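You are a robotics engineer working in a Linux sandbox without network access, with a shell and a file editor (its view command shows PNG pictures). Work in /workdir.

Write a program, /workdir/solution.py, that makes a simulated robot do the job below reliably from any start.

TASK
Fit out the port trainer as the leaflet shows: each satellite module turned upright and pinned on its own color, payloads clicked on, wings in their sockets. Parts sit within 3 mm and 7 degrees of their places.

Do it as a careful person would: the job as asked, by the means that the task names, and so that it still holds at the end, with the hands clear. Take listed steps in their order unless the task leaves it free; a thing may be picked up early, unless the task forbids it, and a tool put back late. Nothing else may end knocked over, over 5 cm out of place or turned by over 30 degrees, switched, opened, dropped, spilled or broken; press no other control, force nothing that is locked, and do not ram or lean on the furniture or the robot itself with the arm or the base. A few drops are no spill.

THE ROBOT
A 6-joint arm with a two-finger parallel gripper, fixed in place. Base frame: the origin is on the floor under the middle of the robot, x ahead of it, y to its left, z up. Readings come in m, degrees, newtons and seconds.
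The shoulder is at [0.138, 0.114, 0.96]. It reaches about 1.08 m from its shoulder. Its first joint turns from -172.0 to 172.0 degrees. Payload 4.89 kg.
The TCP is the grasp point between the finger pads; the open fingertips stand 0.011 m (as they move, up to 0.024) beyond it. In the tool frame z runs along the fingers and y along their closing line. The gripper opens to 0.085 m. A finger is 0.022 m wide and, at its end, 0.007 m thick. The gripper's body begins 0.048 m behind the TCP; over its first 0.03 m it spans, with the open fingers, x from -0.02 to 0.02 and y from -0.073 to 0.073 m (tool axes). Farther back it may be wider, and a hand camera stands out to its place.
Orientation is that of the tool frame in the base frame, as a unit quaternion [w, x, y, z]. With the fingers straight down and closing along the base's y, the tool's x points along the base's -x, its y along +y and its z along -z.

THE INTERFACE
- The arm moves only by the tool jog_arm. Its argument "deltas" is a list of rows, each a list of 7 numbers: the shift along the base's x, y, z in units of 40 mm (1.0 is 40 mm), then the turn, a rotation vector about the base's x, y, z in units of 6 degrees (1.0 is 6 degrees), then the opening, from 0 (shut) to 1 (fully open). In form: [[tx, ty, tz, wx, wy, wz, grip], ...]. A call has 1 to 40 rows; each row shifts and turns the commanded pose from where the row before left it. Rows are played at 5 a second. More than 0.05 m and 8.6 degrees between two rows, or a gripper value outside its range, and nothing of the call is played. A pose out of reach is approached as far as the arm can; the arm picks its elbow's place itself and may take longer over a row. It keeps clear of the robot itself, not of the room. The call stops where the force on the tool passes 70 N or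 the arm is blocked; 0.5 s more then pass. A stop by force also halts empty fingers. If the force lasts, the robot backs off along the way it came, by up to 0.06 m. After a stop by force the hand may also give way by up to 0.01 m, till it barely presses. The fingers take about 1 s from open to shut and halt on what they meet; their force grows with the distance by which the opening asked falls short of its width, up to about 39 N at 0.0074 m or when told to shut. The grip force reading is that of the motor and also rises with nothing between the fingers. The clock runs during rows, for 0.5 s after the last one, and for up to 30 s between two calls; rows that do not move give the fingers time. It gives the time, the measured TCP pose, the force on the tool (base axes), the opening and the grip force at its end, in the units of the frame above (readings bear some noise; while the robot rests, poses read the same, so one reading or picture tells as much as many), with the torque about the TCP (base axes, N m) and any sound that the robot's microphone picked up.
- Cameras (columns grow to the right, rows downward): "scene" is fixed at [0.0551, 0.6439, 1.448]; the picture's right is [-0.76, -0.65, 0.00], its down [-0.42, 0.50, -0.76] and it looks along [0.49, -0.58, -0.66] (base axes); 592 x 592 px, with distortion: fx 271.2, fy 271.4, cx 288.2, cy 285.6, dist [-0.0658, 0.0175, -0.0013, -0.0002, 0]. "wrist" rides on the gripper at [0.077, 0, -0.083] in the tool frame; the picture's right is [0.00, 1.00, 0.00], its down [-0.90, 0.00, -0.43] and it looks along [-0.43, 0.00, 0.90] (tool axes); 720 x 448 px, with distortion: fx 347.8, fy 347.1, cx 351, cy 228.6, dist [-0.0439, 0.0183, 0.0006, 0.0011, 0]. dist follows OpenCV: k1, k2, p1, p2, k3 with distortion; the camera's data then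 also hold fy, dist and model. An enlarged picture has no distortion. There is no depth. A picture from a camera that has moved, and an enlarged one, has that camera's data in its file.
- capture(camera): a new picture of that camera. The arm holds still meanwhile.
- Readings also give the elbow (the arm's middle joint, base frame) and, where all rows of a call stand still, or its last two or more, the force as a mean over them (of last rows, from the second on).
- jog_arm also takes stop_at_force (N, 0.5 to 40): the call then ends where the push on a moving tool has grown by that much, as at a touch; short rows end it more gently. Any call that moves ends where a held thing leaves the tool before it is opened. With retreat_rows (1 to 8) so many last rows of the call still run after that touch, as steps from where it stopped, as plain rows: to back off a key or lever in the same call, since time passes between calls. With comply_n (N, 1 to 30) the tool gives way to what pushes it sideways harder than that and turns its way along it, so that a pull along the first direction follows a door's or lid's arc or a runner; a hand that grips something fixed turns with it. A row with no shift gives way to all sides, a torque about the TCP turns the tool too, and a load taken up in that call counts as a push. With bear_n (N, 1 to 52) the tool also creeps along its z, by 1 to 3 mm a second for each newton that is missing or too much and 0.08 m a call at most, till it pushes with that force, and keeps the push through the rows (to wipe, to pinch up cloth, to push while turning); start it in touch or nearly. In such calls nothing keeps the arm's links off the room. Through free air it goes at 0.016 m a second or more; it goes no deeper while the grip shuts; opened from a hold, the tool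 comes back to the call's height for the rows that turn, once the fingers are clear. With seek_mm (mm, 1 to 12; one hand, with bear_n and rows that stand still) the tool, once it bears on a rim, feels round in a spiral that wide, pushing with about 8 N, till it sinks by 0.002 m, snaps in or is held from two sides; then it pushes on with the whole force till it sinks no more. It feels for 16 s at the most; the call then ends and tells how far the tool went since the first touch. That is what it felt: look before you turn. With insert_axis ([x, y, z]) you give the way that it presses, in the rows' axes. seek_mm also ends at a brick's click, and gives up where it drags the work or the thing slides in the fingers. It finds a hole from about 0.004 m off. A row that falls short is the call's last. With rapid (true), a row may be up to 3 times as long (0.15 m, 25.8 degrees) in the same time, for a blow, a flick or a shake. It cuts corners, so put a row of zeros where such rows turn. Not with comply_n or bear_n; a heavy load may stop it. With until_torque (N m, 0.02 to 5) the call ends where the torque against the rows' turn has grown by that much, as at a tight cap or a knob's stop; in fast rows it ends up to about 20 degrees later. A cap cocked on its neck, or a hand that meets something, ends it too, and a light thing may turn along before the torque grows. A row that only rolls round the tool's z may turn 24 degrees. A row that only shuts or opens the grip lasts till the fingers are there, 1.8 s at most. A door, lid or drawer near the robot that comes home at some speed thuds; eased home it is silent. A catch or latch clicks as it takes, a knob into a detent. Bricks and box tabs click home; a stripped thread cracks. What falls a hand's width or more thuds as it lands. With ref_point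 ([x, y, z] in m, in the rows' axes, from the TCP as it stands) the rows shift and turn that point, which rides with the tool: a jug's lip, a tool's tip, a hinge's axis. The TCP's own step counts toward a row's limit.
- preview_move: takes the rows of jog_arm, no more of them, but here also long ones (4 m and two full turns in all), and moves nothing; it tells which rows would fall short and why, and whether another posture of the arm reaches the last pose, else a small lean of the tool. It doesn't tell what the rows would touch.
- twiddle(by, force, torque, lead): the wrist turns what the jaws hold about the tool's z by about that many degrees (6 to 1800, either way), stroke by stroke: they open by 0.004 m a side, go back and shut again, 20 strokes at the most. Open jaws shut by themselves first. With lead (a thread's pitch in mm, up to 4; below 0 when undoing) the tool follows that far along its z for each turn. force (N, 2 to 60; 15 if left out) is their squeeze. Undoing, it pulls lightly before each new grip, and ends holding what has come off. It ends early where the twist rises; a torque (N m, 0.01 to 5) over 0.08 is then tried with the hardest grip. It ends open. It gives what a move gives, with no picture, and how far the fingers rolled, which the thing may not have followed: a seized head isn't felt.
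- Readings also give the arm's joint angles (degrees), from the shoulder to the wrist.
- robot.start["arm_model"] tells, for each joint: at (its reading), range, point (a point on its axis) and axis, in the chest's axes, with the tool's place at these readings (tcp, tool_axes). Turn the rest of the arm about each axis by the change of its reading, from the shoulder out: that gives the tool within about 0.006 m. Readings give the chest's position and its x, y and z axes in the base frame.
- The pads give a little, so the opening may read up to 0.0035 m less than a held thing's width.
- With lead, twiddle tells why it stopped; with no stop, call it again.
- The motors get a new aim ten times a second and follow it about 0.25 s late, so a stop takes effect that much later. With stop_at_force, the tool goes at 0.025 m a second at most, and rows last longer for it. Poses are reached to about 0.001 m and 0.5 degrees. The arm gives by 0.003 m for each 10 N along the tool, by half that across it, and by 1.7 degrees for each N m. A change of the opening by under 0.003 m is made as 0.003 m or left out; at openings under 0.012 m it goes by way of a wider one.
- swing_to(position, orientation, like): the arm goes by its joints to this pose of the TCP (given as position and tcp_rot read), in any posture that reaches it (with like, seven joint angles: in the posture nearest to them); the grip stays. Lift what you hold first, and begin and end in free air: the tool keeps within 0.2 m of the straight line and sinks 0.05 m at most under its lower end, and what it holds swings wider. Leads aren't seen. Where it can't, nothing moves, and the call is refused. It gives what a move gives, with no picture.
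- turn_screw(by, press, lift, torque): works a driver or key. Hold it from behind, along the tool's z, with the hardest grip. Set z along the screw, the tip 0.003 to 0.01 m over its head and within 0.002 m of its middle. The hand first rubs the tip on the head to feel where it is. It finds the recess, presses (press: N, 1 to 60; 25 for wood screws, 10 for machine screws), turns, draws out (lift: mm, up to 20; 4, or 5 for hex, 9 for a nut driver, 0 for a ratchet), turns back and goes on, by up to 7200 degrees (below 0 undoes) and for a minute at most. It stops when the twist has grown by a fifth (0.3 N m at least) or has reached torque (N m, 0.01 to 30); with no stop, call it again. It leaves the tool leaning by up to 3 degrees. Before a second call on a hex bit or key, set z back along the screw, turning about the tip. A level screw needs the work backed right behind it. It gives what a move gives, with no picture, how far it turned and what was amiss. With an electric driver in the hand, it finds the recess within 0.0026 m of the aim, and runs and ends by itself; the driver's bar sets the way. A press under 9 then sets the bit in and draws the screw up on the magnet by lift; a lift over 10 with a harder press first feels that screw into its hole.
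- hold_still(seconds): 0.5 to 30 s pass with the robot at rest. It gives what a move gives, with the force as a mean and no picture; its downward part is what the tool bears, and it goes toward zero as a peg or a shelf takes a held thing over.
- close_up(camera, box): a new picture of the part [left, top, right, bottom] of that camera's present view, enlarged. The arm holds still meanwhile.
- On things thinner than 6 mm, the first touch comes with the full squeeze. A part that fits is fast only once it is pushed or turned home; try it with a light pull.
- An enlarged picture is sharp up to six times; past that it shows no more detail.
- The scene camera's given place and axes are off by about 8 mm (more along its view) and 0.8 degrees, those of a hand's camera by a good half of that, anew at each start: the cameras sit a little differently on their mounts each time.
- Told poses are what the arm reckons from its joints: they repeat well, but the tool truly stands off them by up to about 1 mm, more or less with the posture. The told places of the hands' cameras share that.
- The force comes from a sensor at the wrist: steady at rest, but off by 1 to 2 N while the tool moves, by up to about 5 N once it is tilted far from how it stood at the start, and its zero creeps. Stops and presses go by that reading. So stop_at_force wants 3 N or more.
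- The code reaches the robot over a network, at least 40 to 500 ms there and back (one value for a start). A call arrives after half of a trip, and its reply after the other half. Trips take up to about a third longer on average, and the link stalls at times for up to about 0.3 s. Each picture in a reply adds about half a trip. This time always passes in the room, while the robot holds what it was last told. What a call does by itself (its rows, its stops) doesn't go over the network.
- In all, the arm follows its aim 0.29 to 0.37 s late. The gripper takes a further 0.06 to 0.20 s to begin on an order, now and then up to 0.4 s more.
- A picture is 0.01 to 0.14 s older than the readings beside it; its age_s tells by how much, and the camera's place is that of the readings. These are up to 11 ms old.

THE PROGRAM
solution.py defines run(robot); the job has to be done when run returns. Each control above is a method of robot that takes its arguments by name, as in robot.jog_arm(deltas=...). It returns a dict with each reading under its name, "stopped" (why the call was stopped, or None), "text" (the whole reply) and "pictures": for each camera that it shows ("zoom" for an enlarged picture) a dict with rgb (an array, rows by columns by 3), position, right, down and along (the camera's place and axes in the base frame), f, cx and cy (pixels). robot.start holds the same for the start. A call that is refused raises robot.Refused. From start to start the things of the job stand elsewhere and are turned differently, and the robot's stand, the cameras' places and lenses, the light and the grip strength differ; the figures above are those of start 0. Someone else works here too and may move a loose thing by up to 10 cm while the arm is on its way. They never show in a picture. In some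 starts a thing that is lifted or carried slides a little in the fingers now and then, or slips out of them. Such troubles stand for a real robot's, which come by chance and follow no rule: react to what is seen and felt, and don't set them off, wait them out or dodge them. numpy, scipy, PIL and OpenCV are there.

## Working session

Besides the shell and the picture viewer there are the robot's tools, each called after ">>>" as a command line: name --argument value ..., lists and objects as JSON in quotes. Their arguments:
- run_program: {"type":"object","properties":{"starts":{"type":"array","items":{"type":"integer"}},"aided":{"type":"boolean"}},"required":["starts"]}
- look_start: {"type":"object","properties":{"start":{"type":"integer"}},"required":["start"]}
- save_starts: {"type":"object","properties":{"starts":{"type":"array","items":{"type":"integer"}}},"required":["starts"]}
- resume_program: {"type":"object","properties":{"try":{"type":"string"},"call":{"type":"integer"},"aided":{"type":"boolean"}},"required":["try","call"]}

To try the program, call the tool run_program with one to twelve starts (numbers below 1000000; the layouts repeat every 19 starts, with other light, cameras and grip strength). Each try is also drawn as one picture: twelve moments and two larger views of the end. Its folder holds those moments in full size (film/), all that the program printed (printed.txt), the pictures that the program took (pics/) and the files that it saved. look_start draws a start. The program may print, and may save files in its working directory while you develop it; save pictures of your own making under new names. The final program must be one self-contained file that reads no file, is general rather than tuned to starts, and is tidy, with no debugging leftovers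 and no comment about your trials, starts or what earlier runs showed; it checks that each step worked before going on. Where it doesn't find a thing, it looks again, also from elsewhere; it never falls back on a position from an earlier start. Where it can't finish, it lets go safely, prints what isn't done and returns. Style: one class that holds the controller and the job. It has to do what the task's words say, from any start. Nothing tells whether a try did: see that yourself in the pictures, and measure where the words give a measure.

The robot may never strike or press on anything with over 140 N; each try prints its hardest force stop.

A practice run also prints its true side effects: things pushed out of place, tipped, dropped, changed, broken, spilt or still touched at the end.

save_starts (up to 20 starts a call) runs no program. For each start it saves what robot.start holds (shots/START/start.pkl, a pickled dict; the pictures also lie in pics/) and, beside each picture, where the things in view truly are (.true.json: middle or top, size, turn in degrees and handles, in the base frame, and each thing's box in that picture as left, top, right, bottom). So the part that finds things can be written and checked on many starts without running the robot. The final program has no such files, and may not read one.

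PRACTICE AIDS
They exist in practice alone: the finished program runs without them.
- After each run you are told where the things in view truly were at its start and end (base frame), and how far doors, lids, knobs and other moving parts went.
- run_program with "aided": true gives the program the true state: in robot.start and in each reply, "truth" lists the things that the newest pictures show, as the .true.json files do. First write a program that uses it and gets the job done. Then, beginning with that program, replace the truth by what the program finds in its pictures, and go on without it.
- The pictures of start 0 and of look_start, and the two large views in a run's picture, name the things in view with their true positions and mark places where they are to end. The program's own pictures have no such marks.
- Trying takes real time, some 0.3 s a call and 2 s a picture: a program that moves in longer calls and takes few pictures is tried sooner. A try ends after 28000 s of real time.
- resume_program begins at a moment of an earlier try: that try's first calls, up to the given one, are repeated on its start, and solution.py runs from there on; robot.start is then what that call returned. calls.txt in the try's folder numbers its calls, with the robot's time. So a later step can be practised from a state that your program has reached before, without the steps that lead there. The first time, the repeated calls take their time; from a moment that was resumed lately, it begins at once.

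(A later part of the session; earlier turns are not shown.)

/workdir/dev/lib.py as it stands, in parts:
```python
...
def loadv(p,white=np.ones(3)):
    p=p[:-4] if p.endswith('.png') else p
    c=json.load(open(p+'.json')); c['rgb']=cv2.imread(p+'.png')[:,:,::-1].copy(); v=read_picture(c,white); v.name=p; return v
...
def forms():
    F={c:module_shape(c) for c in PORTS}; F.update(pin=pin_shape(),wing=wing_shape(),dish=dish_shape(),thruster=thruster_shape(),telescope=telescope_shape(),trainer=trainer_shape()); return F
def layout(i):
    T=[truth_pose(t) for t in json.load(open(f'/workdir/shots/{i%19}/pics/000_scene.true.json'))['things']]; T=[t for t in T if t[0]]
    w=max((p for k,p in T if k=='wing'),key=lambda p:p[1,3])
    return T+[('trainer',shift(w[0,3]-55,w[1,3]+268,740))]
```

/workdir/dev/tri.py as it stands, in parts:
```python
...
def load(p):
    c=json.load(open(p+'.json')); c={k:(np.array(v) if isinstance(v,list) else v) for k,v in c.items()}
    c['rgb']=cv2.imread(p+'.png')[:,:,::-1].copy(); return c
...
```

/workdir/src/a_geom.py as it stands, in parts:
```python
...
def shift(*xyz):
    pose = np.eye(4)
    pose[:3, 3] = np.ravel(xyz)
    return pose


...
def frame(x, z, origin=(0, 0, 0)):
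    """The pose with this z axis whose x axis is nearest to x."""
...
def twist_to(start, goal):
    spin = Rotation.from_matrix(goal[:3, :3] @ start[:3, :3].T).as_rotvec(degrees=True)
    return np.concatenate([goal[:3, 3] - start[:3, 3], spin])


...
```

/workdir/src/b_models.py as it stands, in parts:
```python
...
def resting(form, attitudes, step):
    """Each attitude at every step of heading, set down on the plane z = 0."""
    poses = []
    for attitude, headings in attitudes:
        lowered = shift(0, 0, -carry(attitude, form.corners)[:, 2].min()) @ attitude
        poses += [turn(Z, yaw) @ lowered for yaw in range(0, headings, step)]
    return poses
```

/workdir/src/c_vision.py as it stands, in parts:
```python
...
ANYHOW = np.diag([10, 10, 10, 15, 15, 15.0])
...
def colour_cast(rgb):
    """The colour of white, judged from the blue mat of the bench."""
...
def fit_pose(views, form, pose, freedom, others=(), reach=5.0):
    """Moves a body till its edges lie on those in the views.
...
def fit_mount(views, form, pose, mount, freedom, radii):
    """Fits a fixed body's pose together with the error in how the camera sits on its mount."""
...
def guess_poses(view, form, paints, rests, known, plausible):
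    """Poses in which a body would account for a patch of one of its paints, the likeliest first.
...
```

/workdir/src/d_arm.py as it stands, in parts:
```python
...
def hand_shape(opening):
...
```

```bash
cd /workdir && cat src/c_vision.py
```

```text
# ---------------------------------------------------------------- pictures

MAT_COLOUR = np.array([0.58, 0.78, 1.0])
ON_A_SURFACE = np.diag([10, 10, 0.7, 0.3, 0.3, 15.0])
ANYHOW = np.diag([10, 10, 10, 15, 15, 15.0])


def read_picture(data, white):
    """A picture freed of distortion and colour cast, with its camera's told pose."""
    lens = np.array([[data["f"], 0, data["cx"]], [0, data.get("fy", data["f"]), data["cy"]], [0, 0, 1]])
    rgb = np.ascontiguousarray(data["rgb"])
    if data.get("dist") is not None:
        maps = cv2.initUndistortRectifyMap(lens, np.asarray(data["dist"], float), None, lens, rgb.shape[1::-1], cv2.CV_32F)
        rgb = cv2.remap(rgb, *maps, cv2.INTER_CUBIC, borderMode=cv2.BORDER_REPLICATE)
    told = frame(np.asarray(data["right"]), np.asarray(data["along"]), 1000 * np.asarray(data["position"]))
    return Record(rgb=np.minimum(rgb / white, 255).astype(np.float32), lens=lens, told=told, pose=told, hand=[], maps={})


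def colour_cast(rgb):
    """The colour of white, judged from the blue mat of the bench."""
    rgb = np.asarray(rgb, np.float32)
    hue, saturation, value = cv2.split(cv2.cvtColor(rgb, cv2.COLOR_RGB2HSV))
    mat = (abs(hue - 212) < 16) & (abs(saturation - 0.47) < 0.19) & (value > 70) & (value < 250)
    if mat.mean() < 0.01:
        return np.ones(3)
    white = np.median(rgb[mat] / value[mat][:, None], axis=0) / MAT_COLOUR
    return white / white.max()


def project(view, points):
    """Pixels and depths."""
    local = (np.asarray(points) - view.pose[:3, 3]) @ view.pose[:3, :3]
    depth = np.maximum(local[..., 2], 1e-3)
    return (local @ view.lens[:2].T) / depth[..., None], depth


def within(view, pixels, border=2):
    return ((pixels >= border) & (pixels <= np.array(view.rgb.shape[1::-1]) - 1 - border)).all(-1)


def sample(image, pixels):
    pixels = np.asarray(pixels, np.float32)
    return cv2.remap(image, pixels[..., 0], pixels[..., 1], cv2.INTER_LINEAR, borderMode=cv2.BORDER_REPLICATE)


def ramp(value, zero, one):
    return np.clip((value - zero) / (one - zero), 0, 1)


def likeness(rgb, paint):
    """How well each colour suits a paint, from 0 to 1."""
    hue, saturation, value = cv2.split(cv2.cvtColor(np.asarray(rgb, np.float32), cv2.COLOR_RGB2HSV))
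    saturation = saturation * (1 + 0.5 * ramp(rgb.min(-1), 140, 200) * ramp(value, 240, 255))
    if paint == "any":
        return np.ones_like(hue)
    if paint == "white":
        return ramp(saturation, 0.30, 0.18) * ramp(value, 70, 115)
    if paint == "steel":
        return ramp(saturation, 0.34, 0.22) * ramp(value, 45, 75)
    if paint == "black":
        return ramp(value, 115, 80) * ramp(saturation * value, 34, 20)
    centre, width, pale, full = {"red": (355, 14, 0.25, 0.40), "gold": (40, 20, 0.24, 0.40), "brass": (65, 50, 0.08, 0.18),
                                 "green": (145, 35, 0.16, 0.30), "blue": (212, 18, 0.20, 0.34),
                                 "navy": (224, 10, 0.50, 0.62), "purple": (275, 25, 0.20, 0.32)}[paint]
    return ramp(abs((hue - centre + 180) % 360 - 180), width + 10, width) * ramp(saturation, pale, full) * ramp(value, 15, 35)


def paint_map(view, paint):
    if paint not in view.maps:
        view.maps[paint] = likeness(cv2.GaussianBlur(view.rgb, (0, 0), 0.8), paint)
    return view.maps[paint]


def visible_edges(view, form, pose, others):
    """The samples of a body's edges that show in the view, with their outward normals in the picture."""
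    e, eye = form.edges, view.pose[:3, 3]
    sight = unit(carry(inverse(pose), eye) - e.at)
    left, right = (sight * e.left).sum(1), (sight * e.right).sum(1)
    outline = left * right < 0
    points = carry(pose, e.at)
    index = np.flatnonzero((outline | (e.crease & (np.minimum(left, right) > 0.1))) & within(view, project(view, points)[0], 4))
    index = index[~hidden([(form, pose)] + others + view.hand, eye, points[index])]
    pixels = project(view, points[index])[0]
    tangent = unit(project(view, carry(pose, e.at[index] + 0.1 * e.along[index]))[0] - pixels)
    normal = tangent[:, ::-1] * [1, -1]
    across = np.cross(sight[index], e.along[index])
    across *= np.sign((across * (e.left + e.right)[index]).sum(1))[:, None]
    outward = project(view, carry(pose, e.at[index] + 0.1 * across))[0] - pixels
    normal *= np.where((normal * outward).sum(1) < 0, -1, 1)[:, None]
    return Record(view=view, at=e.at[index], paint=e.paint[index], outline=outline[index], pixels=pixels, normal=normal)


def trace_edges(view, form, pose, others, reach):
    """Adds to each visible edge sample the likeliest steps in colour within reach (mm) across it."""
    seen = visible_edges(view, form, pose, others)
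    if len(seen.at) < 8:
        return None
    seen.scale = view.lens[0, 0] / np.median(project(view, carry(pose, seen.at))[1])
    step = max(0.5, reach * seen.scale / 24, seen.scale / 12)
    half = int(max(reach * seen.scale, 2.5) / step) + 6
    offsets = np.arange(-half, half + 1) * step
    lines = seen.pixels[:, None] + offsets[:, None] * seen.normal[:, None]
    tangent = seen.normal[:, None, ::-1] * [1, -1] * max(0.7, 0.3 * seen.scale)
    colours = np.mean([sample(view.rgb, lines + k * tangent) for k in range(-2, 3)], axis=0)
    slope = np.linalg.norm(gaussian_filter1d(colours, 1.4, axis=1, order=1, mode="nearest"), axis=2)
    like = np.ones(slope.shape)
    for paint in set(seen.paint):
        like[seen.paint == paint] = likeness(colours[seen.paint == paint], paint)
    inner, outer = like[:, :-10], like[:, 10:]
    fitting = (0.1 + 0.9 * inner) * np.where(seen.outline[:, None], 1 - 0.5 * outer, 0.05 + 0.45 * outer)
    before, here, after = slope[:, 4:-6], slope[:, 5:-5], slope[:, 6:-4]
    strength = np.where((here > before) & (here >= after), fitting * here ** 2 / (here ** 2 + 16), 0)
    summit = offsets[5:-5] + step * (after - before) / np.maximum(2 * (2 * here - before - after), 1e-6)
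    best = np.argsort(-strength, axis=1)[:, :4]
    seen.strength = np.take_along_axis(strength, best, 1)
    seen.offset = np.where(seen.strength > 0, np.take_along_axis(summit, best, 1), 0)
    return seen


def edge_pull(seen, pose, camera, blur):
    """For each traced sample: its place, its misfit (mm), the way that lessens it, and its weight."""
    view = Record(pose=camera, lens=seen.view.lens)
    points = carry(pose, seen.at)
    pixels, depth = project(view, points)
    misses = (seen.offset - ((pixels - seen.pixels) * seen.normal).sum(1)[:, None]) / seen.scale
    weights = seen.strength * np.exp(-0.5 * (misses / max(blur, 0.7 / seen.scale)) ** 2)
    total = weights.sum(1)
    flat = seen.normal * view.lens[[0, 1], [0, 1]]
    way = np.column_stack([flat, -(seen.normal * (pixels - view.lens[:2, 2])).sum(1)]) / depth[:, None] / seen.scale
    return points, (weights * misses).sum(1) / (total + 1e-9), way @ camera[:3, :3].T, total / (total + 0.15)


def levers(points, way, pivot):
    """How a misfit changes with a twist (mm, degrees) about the pivot."""
    return np.hstack([way, np.radians(np.cross(points - pivot, way))])


def fit_pose(views, form, pose, freedom, others=(), reach=5.0):
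    """Moves a body till its edges lie on those in the views.

    The rows of freedom are the twists about its middle that are allowed, each as large as is plausible.
    Returns the pose and the share of the outline that was matched.
    """
    start, amounts, matched = pose @ shift(form.middle), np.zeros(len(freedom)), 0.0
    for radius in [r for r in (12.0, 8.0, 5.0, 3.0, 1.8) if r < reach * 1.01] + [1.0, 0.7]:
        traces = [t for t in (trace_edges(v, form, pose, list(others), radius) for v in views) if t]
        if not traces:
            return pose, 0.0
        for blur in radius * np.array([0.6, 0.5, 0.4, 0.33, 0.33]):
            normal, pull, outline = np.eye(len(freedom)), -amounts, []
            for seen in traces:
                points, miss, way, weight = edge_pull(seen, pose, seen.view.pose, blur)
                outline.append(weight[seen.outline])
                rows = levers(points, way, carry(pose, form.middle)) @ freedom.T
                weight = weight / (2 * max(blur, 0.7 / seen.scale)) ** 2
                normal, pull = normal + rows.T * weight @ rows, pull + rows.T @ (weight * miss)
            amounts = amounts + np.linalg.solve(normal, pull)
            pose = nudged(start, amounts @ freedom) @ shift(-form.middle)
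            matched = np.mean(np.concatenate(outline + [[0]]) > 0.4)
    return pose, matched


def fit_mount(views, form, pose, mount, freedom, radii):
    """Fits a fixed body's pose together with the error in how the camera sits on its mount."""
    for radius in radii:
        for view in views:
            view.pose = view.told @ mount
        traces = [t for t in (trace_edges(v, form, pose, [], radius) for v in views) if t]
        for blur in radius * np.array([0.6, 0.5, 0.4, 0.33, 0.33]):
            normal, pull = np.diag([1.0] * len(freedom) + [0.1] * 3 + [4.0] * 3) * blur ** 2, np.zeros(len(freedom) + 6)
            for seen in traces:
                camera = seen.view.told @ mount
                points, miss, way, weight = edge_pull(seen, pose, camera, blur)
                rows = np.hstack([levers(points, way, pose[:3, 3]) @ freedom.T,
                                  -levers(carry(inverse(camera), points), way @ camera[:3, :3], 0)])
                normal, pull = normal + rows.T * weight @ rows, pull + rows.T @ (weight * miss)
            change = np.linalg.solve(normal, pull)
            pose, mount = nudged(pose, change[:-6] @ freedom), mount @ nudged(np.eye(4), change[-6:])
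    for view in views:
        view.pose = view.told @ mount
    return pose, mount


def visible_skin(view, form, pose):
    """The skin samples that a body alone would show, each weighted by how squarely it faces the camera."""
    points = carry(pose, form.skin.at)
    facing = (unit(view.pose[:3, 3] - points) * (form.skin.normal @ pose[:3, :3].T)).sum(1)
    index = np.flatnonzero((facing > 0.1) & (form.skin.paint != "any"))
    index = index[~hidden([(form, pose)], view.pose[:3, 3], points[index])]
    return points[index], facing[index], form.skin.paint[index]


def share_shown(view, form, pose, others):
    points, facing, _ = visible_skin(view, form, pose)
    shown = within(view, project(view, points)[0]) & ~hidden(others + view.hand, view.pose[:3, 3], points)
    return facing[shown].sum() / max(facing.sum(), 1e-9)


def resemblance(view, form, pose, others, slides=((0, 0),)):
    """How well a body's paints show within its outlines and end there, for each slide (pixels) of its image."""
    points, facing, paints = visible_skin(view, form, pose)
    pixels, depth = project(view, points)
    shown = within(view, pixels) & ~hidden(others + view.hand, view.pose[:3, 3], points)
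    slides = np.asarray(slides)[:, None]
    if shown.sum() < 10:
        return np.zeros(len(slides))
    seen = visible_edges(view, form, pose, others)
    step = seen.normal * max(1.8 * view.lens[0, 0] / np.median(depth), 1.8)
    score, total = 0, 0
    for paint in set(paints[shown]):
        chart, area, rim = paint_map(view, paint), shown & (paints == paint), seen.outline & (seen.paint == paint)
        filled = sample(chart, pixels[area] + slides) @ facing[area] / facing[area].sum()
        spilt = sample(chart, (seen.pixels + step)[rim] + slides).mean(1) if rim.any() else 0.5
        weight = np.sqrt(facing[area].sum()) * (0.4 if paint in ("steel", "brass") else 1)
        score, total = score + weight * np.sqrt(0.02 + filled * (1 - 0.85 * spilt)), total + weight
    return (score / total) ** 2


def blobs(view, paint, known):
    """The middles (pixels) and areas of the patches of a paint that the known bodies do not explain."""
    explained = np.zeros(view.rgb.shape[:2], np.uint8)
    for form, pose in known + view.hand:
        for s in form.solids:
            pixels, depth = project(view, carry(pose, s.corners))
            if (s.paint == paint or len(form.solids) == 1) and depth.min() > 10:
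                cv2.fillConvexPoly(explained, cv2.convexHull(pixels.round().astype(np.int32)), 1)
    patches = cv2.morphologyEx((paint_map(view, paint) > 0.5).astype(np.uint8), cv2.MORPH_OPEN, np.ones((3, 3)))
    if paint == "navy":
        patches = cv2.morphologyEx(patches, cv2.MORPH_CLOSE, np.ones((9, 9)))
    patches &= 1 - cv2.dilate(explained, np.ones((5, 5)))
    _, _, stats, middles = cv2.connectedComponentsWithStats(patches, connectivity=4)
    return list(zip(middles[1:], stats[1:, cv2.CC_STAT_AREA]))


def ray_at_height(view, pixel, height):
    ray = view.pose[:3, :3] @ np.linalg.solve(view.lens, [*pixel, 1])
    return view.pose[:3, 3] + ray * (height - view.pose[2, 3]) / min(ray[2], -1e-3)


def guess_poses(view, form, paints, rests, known, plausible):
    """Poses in which a body would account for a patch of one of its paints, the likeliest first.

    The rests are poses at the right height; plausible tells whether one of them can be at a place.
    """
    guesses = []
    slides = np.array(list(product((0, -1, 1, -2, 2), repeat=2)), float)
    for paint in paints:
        for (pixel, area), rest in product(blobs(view, paint, known), rests):
            middle = carry(rest, form.middle)
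            place = ray_at_height(view, pixel, middle[2])
            pose, scale = shift(place - middle) @ rest, view.lens[0, 0] / project(view, place)[1]
            size = area / (scale * form.grain) ** 2
            if not 0.015 < size / (form.skin.paint == paint).sum() < 0.9 or not plausible(pose):
                continue
            points, facing, kinds = visible_skin(view, form, pose)
            facing = facing * (kinds == paint)
            if not 0.3 * facing.sum() < size < 2 * facing.sum():
                continue
            middle = facing @ points / facing.sum()
            pose = shift(ray_at_height(view, pixel, middle[2]) - middle) @ pose
            spread = slides * scale * np.clip(form.radius / 15, 1.5, 8)
            scores = resemblance(view, form, pose, [], spread)
            change = ray_at_height(view, pixel + spread[scores.argmax()], middle[2]) - ray_at_height(view, pixel, middle[2])
            guesses.append((scores.max(), shift(change) @ pose))
    return sorted(guesses, key=lambda guess: -guess[0])
```

```bash
cd /workdir && cat src/d_arm.py src/e_job.py dev/lib.py; ls runs runs/006_start35 runs/006_start35/pics
```

```text
# ---------------------------------------------------------------- the arm and the hand

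SHOULDER = np.array([60.0, 0, 960])
UPPER_ARM, FOREARM, SIDE_STEP, WRIST_LINK, TOOL_LENGTH = 425, 392, 134, 100, 242
JOINT_RANGE = np.array([[-165, 165], [-90, 108], [14, 160], [-60, 265], [20, 160], [-168, 168]])
FULL_OPENING = 85
CAMERA = frame(Y, np.array([-0.431, 0, 0.902]), (77, 0, -83))
DOWN = frame(-X, -Z)


def arm_at(joints):
    """The tool's pose at these joint angles, and points along the core of the forearm and wrist."""
    base, shoulder, elbow, pitch, swivel, roll = joints
    bend = shift(SHOULDER) @ turn(Z, base) @ turn(Y, shoulder) @ shift(0, 0, UPPER_ARM) @ turn(Y, elbow)
    wrist = bend @ shift(0, SIDE_STEP, FOREARM) @ turn(Y, -pitch)
    tool = wrist @ shift(WRIST_LINK, 0, 0) @ turn(X, 90 - swivel) @ DOWN @ turn(Z, roll) @ shift(0, 0, TOOL_LENGTH)
    core = [carry(bend, np.outer(np.linspace(0, FOREARM, 12), Z)), carry(wrist, np.outer(range(-150, 1, 25), Y)),
            carry(wrist, np.outer(range(-20, 101, 20), X)), carry(tool, np.outer(range(-265, -200, 20), Z))]
    return tool, np.vstack(core)


def joints_for(tool):
    """The joint angles that give this pose in the elbow-up posture, or None."""
    wrist = tool[:3, 3] - TOOL_LENGTH * tool[:3, 2] - SHOULDER
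    base = heading(wrist) - np.degrees(np.arcsin(SIDE_STEP / max(np.hypot(*wrist[:2]), SIDE_STEP)))
    plane = turn(Z, base)[:3, :3]
    wrist, x, z = wrist @ plane, tool[:3, 0] @ plane, tool[:3, 2] @ plane
    link = unit(np.array([-z[2], 0, z[0]]))
    out, _, up = wrist - WRIST_LINK * link
    cosine = (out ** 2 + up ** 2 - UPPER_ARM ** 2 - FOREARM ** 2) / (2 * UPPER_ARM * FOREARM)
    elbow = np.arccos(min(max(cosine, -1), 1))
    shoulder = np.arctan2(out, up) - np.arctan2(FOREARM * np.sin(elbow), UPPER_ARM + FOREARM * cosine)
    pitch = shoulder + elbow - np.arctan2(-link[2], link[0])
    roll = np.arctan2(link @ (tool[:3, 1] @ plane), -link @ x)
    joints = np.array([base, *np.degrees([shoulder, elbow, pitch, np.arccos(min(max(z[1], -1), 1)), roll])])
    return joints if ((JOINT_RANGE[:, 0] <= joints) & (joints <= JOINT_RANGE[:, 1])).all() else None


def fingertip(opening):
    """How far the fingertips stand beyond the TCP."""
    return np.sqrt(57.15 ** 2 - (opening / 2 - 5.2) ** 2) - 32.4


@lru_cache(maxsize=None)
def hand_shape(opening):
    tip, half = fingertip(opening), opening / 2

    def link(width, side, *pivots):
        ring = [(7 * np.cos(a), 7 * np.sin(a)) for a in np.radians(range(0, 360, 45))]
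        return solid([(x, side * (y + dy), z + dz) for x in span(width) for y, z in pivots for dy, dz in ring], "black")

    solids = [lathe([(38, -205), (38, -98)], "black", sides=12), box((-56, -30), 28, (-121, -82), "black"),
              solid([(x, y * side, z) for x in (-16, 16) for side in (-1, 1) for y, z in ((20, -48), (43, -85), (38, -98))], "black"),
              box(28, 28, (-30, -1), "black", CAMERA), box(12, (0, 55), (-22, -8), "black", CAMERA)]
    for side in (-1, 1):
        knuckle, outer_knuckle = (half + 7.5, tip - 44.5), (half + 26, tip - 51)
        pad = [(x * way, side * y, z) for way in (-1, 1) for y in (half, half + 7)
               for x, z in ((11, tip - 37.5), (11, tip - 1), (10, tip))]
        solids += [solid(pad, "black"), box(15, (side * (half + 7), side * (half + 14.5)), (tip - 48, tip - 6), "black"),
                   link(38, side, knuckle, (12.7, -77)), link(28, side, knuckle, outer_knuckle),
                   link(28, side, outer_knuckle, (57 + 0.11 * opening, -65 - 0.27 * opening))]
    form = shape(solids, 5.0, 7.0)
    form.probes = np.vstack([form.skin.at, form.edges.at] + [s.corners for s in solids])
    form.allowance = 3 * ramp(form.probes[:, 2], tip - 15, tip - 60)
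    return form


# ---------------------------------------------------------------- the job

class Fitter:
    def __init__(self, robot):
        self.robot = robot
        self.note(robot.start)
        self.aim = self.tool
        self.opening = FULL_OPENING
        self.mount = np.eye(4)
        self.white = np.ones(3)

    def note(self, reply):
        w, x, y, z = reply["tcp_rot"]
        self.tool = shift(1000 * np.array(reply["position"]))
        self.tool[:3, :3] = Rotation.from_quat([x, y, z, w]).as_matrix()
        self.width = 1000 * reply["gripper_width"]

    def play(self, poses):
        while poses:
            batch, poses = poses[:40], poses[40:]
            rows = [[*map(float, twist_to(a, b) / [40, 40, 40, 6, 6, 6]), self.opening / FULL_OPENING] for a, b in zip([self.aim] + batch, batch)]
            self.note(self.robot.jog_arm(deltas=rows))
            self.aim = batch[-1]

    def glide(self, goal):
        twist = twist_to(self.aim, goal)
        count = int(max(np.linalg.norm(twist[:3]) / 45, np.linalg.norm(twist[3:]) / 8)) + 1
        self.play([nudged(self.aim, twist * (k + 1) / count) for k in range(count)])

    def look(self, target, distance, yaw, tilt):
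        attitude = turn(Z, yaw) @ turn(Y, -tilt) @ DOWN
        tool = shift(target - carry(attitude @ CAMERA, distance * Z)) @ attitude
        print(joints_for(tool))
        self.glide(tool)
        data = self.robot.capture(camera="wrist")["pictures"]["wrist"]
        self.white = colour_cast(data["rgb"])
        view = read_picture(data, self.white)
        view.hand = [(hand_shape(85), self.tool)]
        LOG.append(self.tool)
        return view

    def run(self):
        form = trainer_shape()
        rests = [shift(0, 0, 740) @ r for r in resting(form, [(np.eye(4), 360)], 10)]
        guesses = []
        for data in self.robot.start["pictures"].values():
            view = read_picture(data, colour_cast(data["rgb"]))
            guesses += [g for g in guess_poses(view, form, ("purple", "green", "gold"), rests, [], lambda p: 300 < p[0, 3] and np.hypot(*p[:2, 3]) < 1100)[:1] if share_shown(view, form, g[1], []) > 0.7]
        score, pose = max(guesses, key=lambda g: g[0])
        print(score, pose)
        c = pose[:3, 3]
        self.look(c + [0, 0, 55], 380, 0, 0)
        for yaw, tilt, d in ((-90, 15, 260), (0, 25, 230), (90, 15, 260), (0, -15, 260)):
            self.look(c + [0, 0, 55], d, yaw, tilt)
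        for y in (450, 230, -230, -420):
            self.look(c + [30, y, 0], 430, 0, 0)
        import pickle
        pickle.dump(LOG, open("tools.pkl", "wb"))

LOG = []
def run(robot):
    Fitter(robot).run()
import sys,json,glob,time,os,pickle
import numpy as np
np.set_printoptions(precision=2,suppress=True,linewidth=160)
for f in sorted(glob.glob('/workdir/src/[a-z]_*.py')): exec(compile(open(f).read(),f,'exec'))
def loadv(p,white=np.ones(3)):
    p=p[:-4] if p.endswith('.png') else p
    c=json.load(open(p+'.json')); c['rgb']=cv2.imread(p+'.png')[:,:,::-1].copy(); v=read_picture(c,white); v.name=p; return v
def overlay(view,bodies,k=1,crop=None):
    im=cv2.resize(np.clip(view.rgb,0,255).astype(np.uint8),None,fx=k,fy=k,interpolation=cv2.INTER_CUBIC)
    allp=[]
    for i,(f,p) in enumerate(bodies):
        s=visible_edges(view,f,p,[b for j,b in enumerate(bodies) if j!=i])
        for q in s.pixels:
            c=((q+0.5)*k-0.5); allp.append(c); cv2.circle(im,(int(round(c[0])),int(round(c[1]))),0 if k<2 else 1,(255,0,255),-1)
    if crop and allp:
        a=np.array(allp); lo=np.maximum(a.min(0)-crop,0).astype(int); hi=(a.max(0)+crop).astype(int); im=im[lo[1]:hi[1],lo[0]:hi[0]]
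    return im
def sheet(ims,cols,out='/workdir/pics/m1.png',size=None):
    if size: ims=[cv2.resize(i,None,fx=min(size/i.shape[0],size/i.shape[1]),fy=min(size/i.shape[0],size/i.shape[1]),interpolation=cv2.INTER_AREA) for i in ims]
    h=max(i.shape[0] for i in ims);w=max(i.shape[1] for i in ims)
    W=np.zeros((h*((len(ims)+cols-1)//cols),w*cols,3),np.uint8)
    for k,i in enumerate(ims): W[h*(k//cols):h*(k//cols)+i.shape[0],w*(k%cols):w*(k%cols)+i.shape[1]]=i
    cv2.imwrite(out,W[:,:,::-1])
from scipy.spatial import cKDTree
def fit_dims(build,P,jobs,radii=(2,1.5,1,.7,.7),mount=None,fit_m=False):
    """jobs: list of [views,pose,freedom]"""
    names=list(P); P=dict(P)
    def feat(e): return np.hstack([e.at,5*(e.left+e.right),5*abs(e.along)])
    for radius in radii:
        f=build(Record(**P)); D=[]
        for n in names:
            g=build(Record(**{**P,n:P[n]+0.01})); _,j=cKDTree(feat(g.edges)).query(feat(f.edges))
            d=g.edges.at[j]-f.edges.at; d-=f.edges.along*(d*f.edges.along).sum(1)[:,None]; d/=0.01; d[np.linalg.norm(d,axis=1)>5]=0; D.append(d)
        D=np.array(D); tree=cKDTree(f.edges.at)
        nf=[len(j[2]) for j in jobs]; N=len(names)+sum(nf)+6
        tr=[]
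        for k,(V,pose,F) in enumerate(jobs):
            for v in V:
                if mount is not None: v.pose=v.told@mount
                s=trace_edges(v,f,pose,[],radius)
                if s: s.idx=tree.query(s.at)[1]; s.at0=s.at.copy(); tr.append((k,s))
        dp=np.zeros(len(names))
        for blur in radius*np.array([.6,.5,.5,.4,.4,.33,.33,.33]):
            A=np.eye(N)*0.05; b=np.zeros(N)
            if not fit_m: A[-6:,-6:]=np.eye(6)*1e9
            for k,s in tr:
                V,pose,F=jobs[k]; s.at=s.at0+np.einsum('p,pnd->nd',dp,D[:,s.idx])
                cam=s.view.told@mount if mount is not None else s.view.pose
                pts,miss,way,w=edge_pull(s,pose,cam,blur)
                J=np.zeros((len(w),N)); J[:,:len(names)]=np.einsum('pnd,nd->np',D[:,s.idx],way@pose[:3,:3])
                o=len(names)+sum(nf[:k]); J[:,o:o+nf[k]]=levers(pts,way,pose[:3,3])@F.T
                J[:,-6:]=-levers(carry(inverse(cam),pts),way@cam[:3,:3],0)
                A+=J.T*w@J; b+=J.T@(w*miss)
            x=np.linalg.solve(A,b); dp+=x[:len(names)]
            for k,j in enumerate(jobs):
                o=len(names)+sum(nf[:k]); j[1]=nudged(j[1],x[o:o+nf[k]]@j[2])
            if fit_m: mount=mount@nudged(np.eye(4),x[-6:])
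        for n,d in zip(names,dp): P[n]+=d
    sd=np.sqrt(np.diag(np.linalg.inv(A)))*0.3
    print(', '.join(f'{n}={P[n]:.2f}({s:.2f})' for n,s in zip(names,sd)))
    return P,build(Record(**P)),mount
def truth_pose(t):
    n=t['name']; c=np.array(t['centre'])*1000
    if 'module' in n: return n.split()[0],shift(c)@turn(Z,t['yaw']-90)@turn(Y,90)@turn(X,180)@shift(0,0,4)
    if 'pin' in n: return 'pin',shift(c+[-18,0,-10.3])@turn(Y,60)
    if 'wing' in n: return 'wing',shift(c-[0,0,64])
    for k in ('dish','thruster','telescope'):
        if k in n: return k,shift(c[0],c[1],740)
    return None,None
def forms():
    F={c:module_shape(c) for c in PORTS}; F.update(pin=pin_shape(),wing=wing_shape(),dish=dish_shape(),thruster=thruster_shape(),telescope=telescope_shape(),trainer=trainer_shape()); return F
def layout(i):
    T=[truth_pose(t) for t in json.load(open(f'/workdir/shots/{i%19}/pics/000_scene.true.json'))['things']]; T=[t for t in T if t[0]]
    w=max((p for k,p in T if k=='wing'),key=lambda p:p[1,3])
    return T+[('trainer',shift(w[0,3]-55,w[1,3]+268,740))]
runs:
002_start1
003_start0
004_start0
006_start11
006_start14
006_start21
006_start35
006_start38
006_start6

runs/006_start35:
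calls.txt
film
film.png
pics
printed.txt
solution.py
tools.pkl

runs/006_start35/pics:
000_scene.json
000_scene.png
000_wrist.json
000_wrist.png
003_wrist.json
003_wrist.png
005_wrist.json
005_wrist.png
008_wrist.json
008_wrist.png
010_wrist.json
010_wrist.png
013_wrist.json
013_wrist.png
015_wrist.json
015_wrist.png
018_wrist.json
018_wrist.png
020_wrist.json
020_wrist.png
023_wrist.json
023_wrist.png
```

View /workdir/start0/pics/000_scene.png

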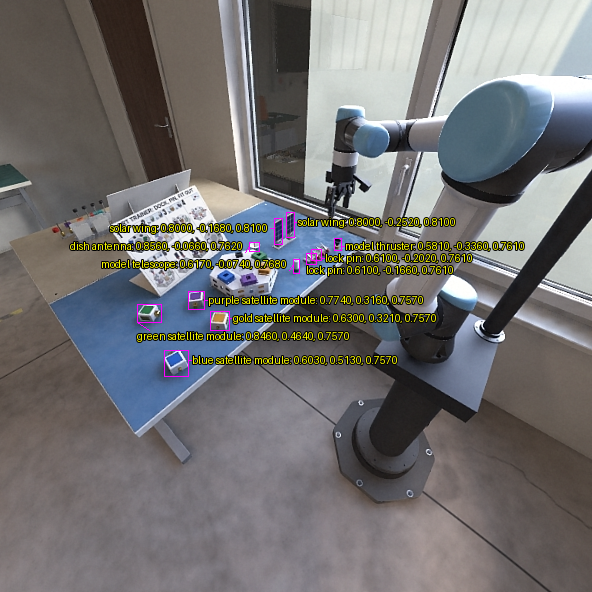

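```bash
cd /workdir && cat dev/mont.py && python dev/mont.py pics/m1.png 3 0 0.85 $(ls runs/006_start35/pics/0*_wrist.png | tail -9); cat shots/0/pics/000_scene.true.json | head -c 2500
```

```text
import sys
from PIL import Image
# usage: mont.py out cols rot scale files...
out,cols,rot,sc=sys.argv[1],int(sys.argv[2]),int(sys.argv[3]),float(sys.argv[4])
ims=[Image.open(f).convert('RGB').rotate(rot,expand=True) for f in sys.argv[5:]]
ims=[i.resize((int(i.width*sc),int(i.height*sc)),Image.LANCZOS) for i in ims]
w=max(i.width for i in ims);h=max(i.height for i in ims)
W=Image.new('RGB',(w*cols,h*((len(ims)+cols-1)//cols)))
from PIL import ImageDraw
for k,i in enumerate(ims):
    W.paste(i,(w*(k%cols),h*(k//cols)))
    ImageDraw.Draw(W).text((w*(k%cols)+2,h*(k//cols)+2),'/'.join(sys.argv[5+k].split('/')[-3::2])[-30:],fill=(255,255,0))
W.save(out)
{"time_s": 0.0, "things": [{"name": "blue satellite module", "centre": [0.603, 0.513, 0.757], "size": [0.05, 0.034, 0.074], "yaw": -100.0, "tilt": 90, "foot_top_z": [0.74, 0.774], "box": [164, 350, 188, 376]}, {"name": "lock pin", "centre": [0.61, -0.166, 0.761], "size": [0.016, 0.016, 0.059], "yaw": -90.0, "tilt": 120, "foot_top_z": [0.739, 0.783], "box": [306, 253, 316, 264]}, {"name": "purple satellite module", "centre": [0.774, 0.316, 0.757], "size": [0.05, 0.034, 0.074], "yaw": 51.0, "tilt": 90, "foot_top_z": [0.74, 0.774], "box": [188, 291, 204, 309]}, {"name": "lock pin", "centre": [0.61, -0.202, 0.761], "size": [0.016, 0.016, 0.059], "yaw": -90.0, "tilt": 120, "foot_top_z": [0.739, 0.783], "box": [311, 249, 321, 260]}, {"name": "gold satellite module", "centre": [0.63, 0.321, 0.757], "size": [0.05, 0.034, 0.074], "yaw": -144.0, "tilt": 90, "foot_top_z": [0.74, 0.774], "box": [210, 311, 229, 330]}, {"name": "lock pin", "centre":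 [0.61, -0.238, 0.761], "size": [0.016, 0.016, 0.059], "yaw": -90.0, "tilt": 120, "foot_top_z": [0.739, 0.783]}, {"name": "green satellite module", "centre": [0.846, 0.464, 0.757], "size": [0.05, 0.034, 0.074], "yaw": 124.0, "tilt": 90, "foot_top_z": [0.74, 0.774], "box": [137, 304, 161, 322]}, {"name": "lock pin", "centre": [0.61, -0.274, 0.761], "size": [0.016, 0.016, 0.059], "yaw": -90.0, "tilt": 120, "foot_top_z": [0.739, 0.783]}, {"name": "solar wing", "centre": [0.8, -0.168, 0.81], "size": [0.05, 0.014, 0.128], "yaw": -90.0, "tilt": 0, "foot_top_z": [0.746, 0.874], "box": [274, 218, 282, 244]}, {"name": "solar wing", "centre": [0.8, -0.252, 0.81], "size": [0.05, 0.014, 0.128], "yaw": -90.0, "tilt": 0, "foot_top_z": [0.746, 0.874], "box": [286, 212, 294, 237]}, {"name": "dish antenna", "centre": [0.856, -0.066, 0.762], "size": [0.05, 0.048, 0.044], "yaw": -168.0, "tilt": 0, "foot_top_z": [0.74, 0.784], "box": [249, 242, 259, 251]}, {"name": "model thruster", "centre": [0.581, -0.336, 0.761], "size": [0.034, 0.032, 0.042], "yaw": -173.0, "tilt": 0, "foot_top_z": [0.74, 0.782], "box": [334, 238, 341, 250]}, {"name": "model telescope", "centre": [0.617, -0.074, 0.768], "size": [0.026, 0.026, 0.056], "yaw": -164.0, "tilt": 0, "foot_top_z": [0.74, 0.796], "box": [293, 259, 299, 273]}]}
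```

View /workdir/pics/m1.png

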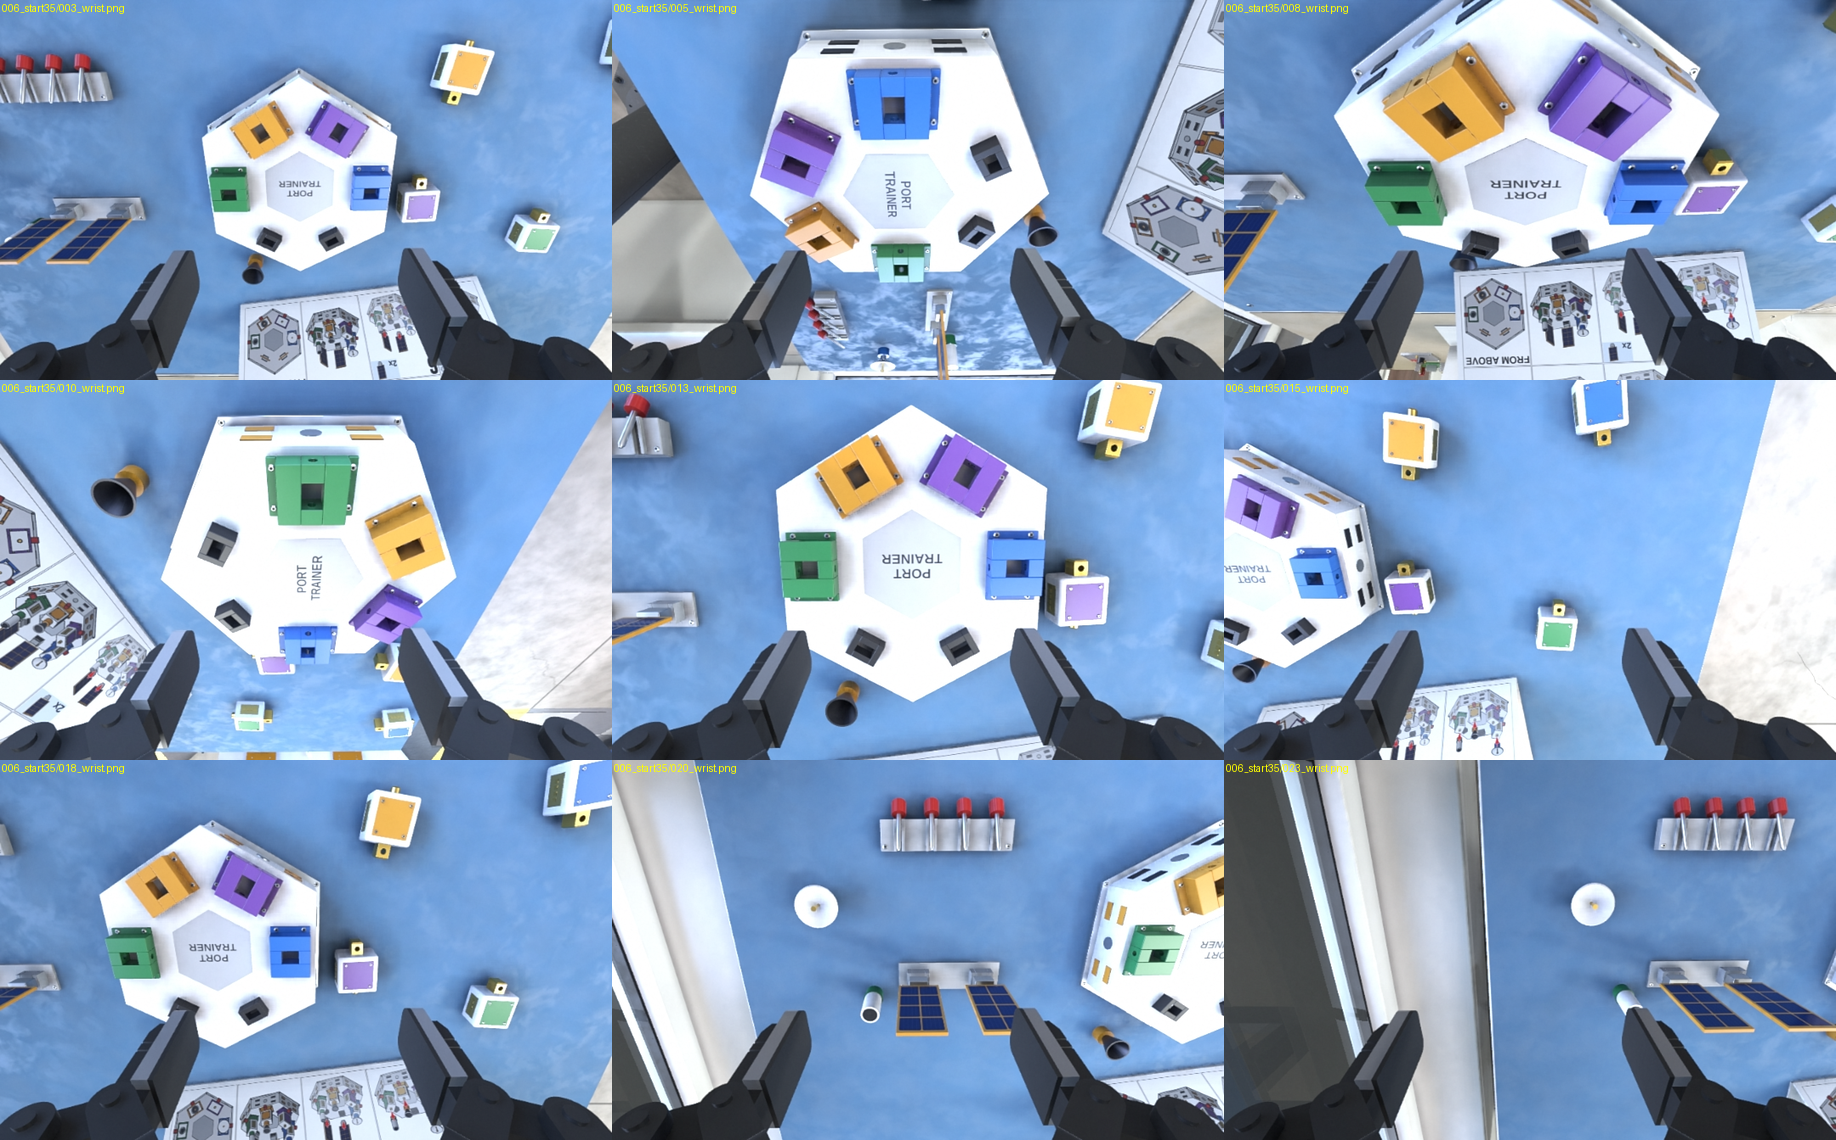

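```bash
cd /workdir && export OMP_NUM_THREADS=1 OPENBLAS_NUM_THREADS=1 && cat > dev/t_cal.py <<'EOF'
exec(open('/workdir/dev/lib.py').read())
F=forms(); form=F['trainer']
out={}
for s in (35,38,21,14,6,11):
    d=f'/workdir/runs/006_start{s}'
    files=sorted(glob.glob(d+'/pics/*_wrist.png'))[1:]
    tools=pickle.load(open(d+'/tools.pkl','rb'))
    white=colour_cast(cv2.imread(files[0])[:,:,::-1])
    V=[loadv(f,white) for f in files]
    for v,t in zip(V,tools): v.hand=[(hand_shape(85),t)]
    true=layout(s)[-1][1]
    t=time.time()
    rests=[shift(0,0,740)@r for r in resting(form,[(np.eye(4),360)],10)]
    sc,pose=guess_poses(V[0],form,("purple","green","gold"),rests,[],lambda p:True)[0]
    e0=twist_to(true,pose)
    pose,m=fit_pose(V[:1],form,pose,ANYHOW,reach=12)
    e1=twist_to(true,pose)
    pose=frame(pose[:3,0],Z,pose[:3,3])
    free=np.diag([10,10,10,0,0,10.])[[0,1,2,5]]
    pose,mount=fit_mount(V[:5],form,pose,np.eye(4),free,(10,7,5,3,1.8,1,0.7,0.7))
    print(s,white,round(sc,2),e0,e1,round(m,2),'\n   ',twist_to(true,pose),twist_to(np.eye(4),mount),round(time.time()-t,1))
    for v in V[:7]:
        p,m=fit_pose([v],form,pose,ANYHOW,reach=3); print('      ',twist_to(pose,p),round(m,2))
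    out[s]=(pose,mount,white)
pickle.dump(out,open('/workdir/dev/cal.pkl','wb'))
EOF
python dev/t_cal.py
```

```text
35 [0.91 0.94 1.  ] 0.82 [ 3.57 -1.28  0.    0.    0.    0.  ] [ 5.23 -0.84 -3.06 -0.41 -0.28  0.51] 0.9 
    [1.09 0.35 1.83 0.   0.   0.15] [-0.46  0.53 -6.24  0.35  0.19  0.53] 5.8
       [0. 0. 0. 0. 0. 0.] 0.0
       [0. 0. 0. 0. 0. 0.] 0.0
       [0. 0. 0. 0. 0. 0.] 0.0
       [0. 0. 0. 0. 0. 0.] 0.0
       [0. 0. 0. 0. 0. 0.] 0.0
       [ 7.61 -2.17 -4.12 -0.67 -0.59  0.57] 0.9
       [ 4.72 -0.68 -4.73 -0.33 -0.36  0.39] 0.97
38 [1.   0.96 0.99] 0.7 [-2.49 -1.03  0.    0.    0.    0.  ] [-2.47  0.96  2.85 -0.11 -0.18  0.25] 0.93 
    [ 1.07  1.22  0.61  0.    0.   -0.08] [0.2  3.55 3.94 0.18 0.   0.35] 7.7
       [ 0.14  0.03 -0.33  0.04 -0.    0.01] 0.93
       [ 0.03  0.   -0.09 -0.01  0.04  0.02] 0.93
       [-0.16 -0.06  0.09  0.05  0.02  0.01] 0.95
       [-0.03  0.01  0.16  0.03  0.   -0.04] 0.99
       [-0.05 -0.03  0.01 -0.05  0.05  0.  ] 0.95
       [-3.41  2.1   5.05 -0.05  0.18  0.21] 0.86
       [-2.74 -1.22  2.41 -0.17 -0.16  0.37] 0.96
21 [0.83 0.88 1.  ] 0.83 [-4.33 -3.92  0.    0.    0.    0.  ] [-4.31 -3.55 -2.04 -0.46  0.77  0.19] 0.94 
    [-0.31  0.6   1.98  0.    0.   -0.16] [ 2.91  1.13 -2.41 -0.5   0.1   0.5 ] 6.7
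       [0. 0. 0. 0. 0. 0.] 0.0
       [0. 0. 0. 0. 0. 0.] 0.0
       [0. 0. 0. 0. 0. 0.] 0.0
       [0. 0. 0. 0. 0. 0.] 0.0
       [0. 0. 0. 0. 0. 0.] 0.0
       [-6.16  2.76 18.02 -5.33  2.06 -0.53] 0.8
       [-2.43 -4.82 -4.11 -0.38  0.62  0.45] 0.9
14 [0.83 0.89 1.  ] 0.82 [-2.09 -8.07 -0.    0.    0.    0.  ] [-0.07 -8.15 -5.49 -0.94 -0.09 -0.18] 0.89 
    [-1.02 -1.31  0.78  0.    0.   -0.3 ] [ 1.57  3.05 -5.74  0.21  0.68  0.42] 6.5
       [0. 0. 0. 0. 0. 0.] 0.0
       [0. 0. 0. 0. 0. 0.] 0.0
       [0. 0. 0. 0. 0. 0.] 0.0
       [0. 0. 0. 0. 0. 0.] 0.0
       [0. 0. 0. 0. 0. 0.] 0.0
       [-1.86 -3.32  1.93 -0.53  0.24  0.1 ] 0.71
       [ 0.74 -6.82 -4.26 -0.79 -0.09  0.23] 0.87
6 [0.85 0.89 1.  ] 0.81 [4.9  2.01 0.   0.   0.   0.  ] [ 6.75  2.82 -2.23 -0.17 -0.49  0.52] 0.92 
    [0.81 2.12 0.74 0.   0.   0.33] [ 0.2  -0.04 -4.48  0.64 -0.15  0.24] 6.2
       [0. 0. 0. 0. 0. 0.] 0.0
       [0. 0. 0. 0. 0. 0.] 0.0
       [0. 0. 0. 0. 0. 0.] 0.0
       [0. 0. 0. 0. 0. 0.] 0.0
       [0. 0. 0. 0. 0. 0.] 0.0
       [ 8.37 -6.32 -3.81 -1.88 -1.19  0.91] 0.58
       [ 8.13  0.01 -3.38 -0.05 -0.62  0.26] 0.89
11 [0.83 0.89 1.  ] 0.74 [-9.75 -0.21  0.    0.    0.    0.  ] [-8.73  1.42  0.27 -0.25 -0.01  0.12] 0.91 
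    [-1.06  1.23  0.53  0.    0.    0.15] [-1.12  7.06  3.28  0.    0.11  0.05] 5.8
       [ 0.1  -0.08 -0.15 -0.13 -0.01 -0.03] 0.91
       [-0.03  0.04 -0.26  0.1   0.04  0.05] 0.86
       [ 0.1   0.07 -0.09  0.09  0.02  0.03] 0.93
       [-0.02 -0.53  0.69 -0.09 -0.   -0.02] 0.98
       [-0.04  0.03 -0.12  0.03  0.05 -0.03] 0.94
       [-1.93 -5.33 -5.55 -0.71  0.09 -0.36] 0.56
       [ 0.11  0.5   0.05 -0.12 -0.4   0.01] 0.41
```

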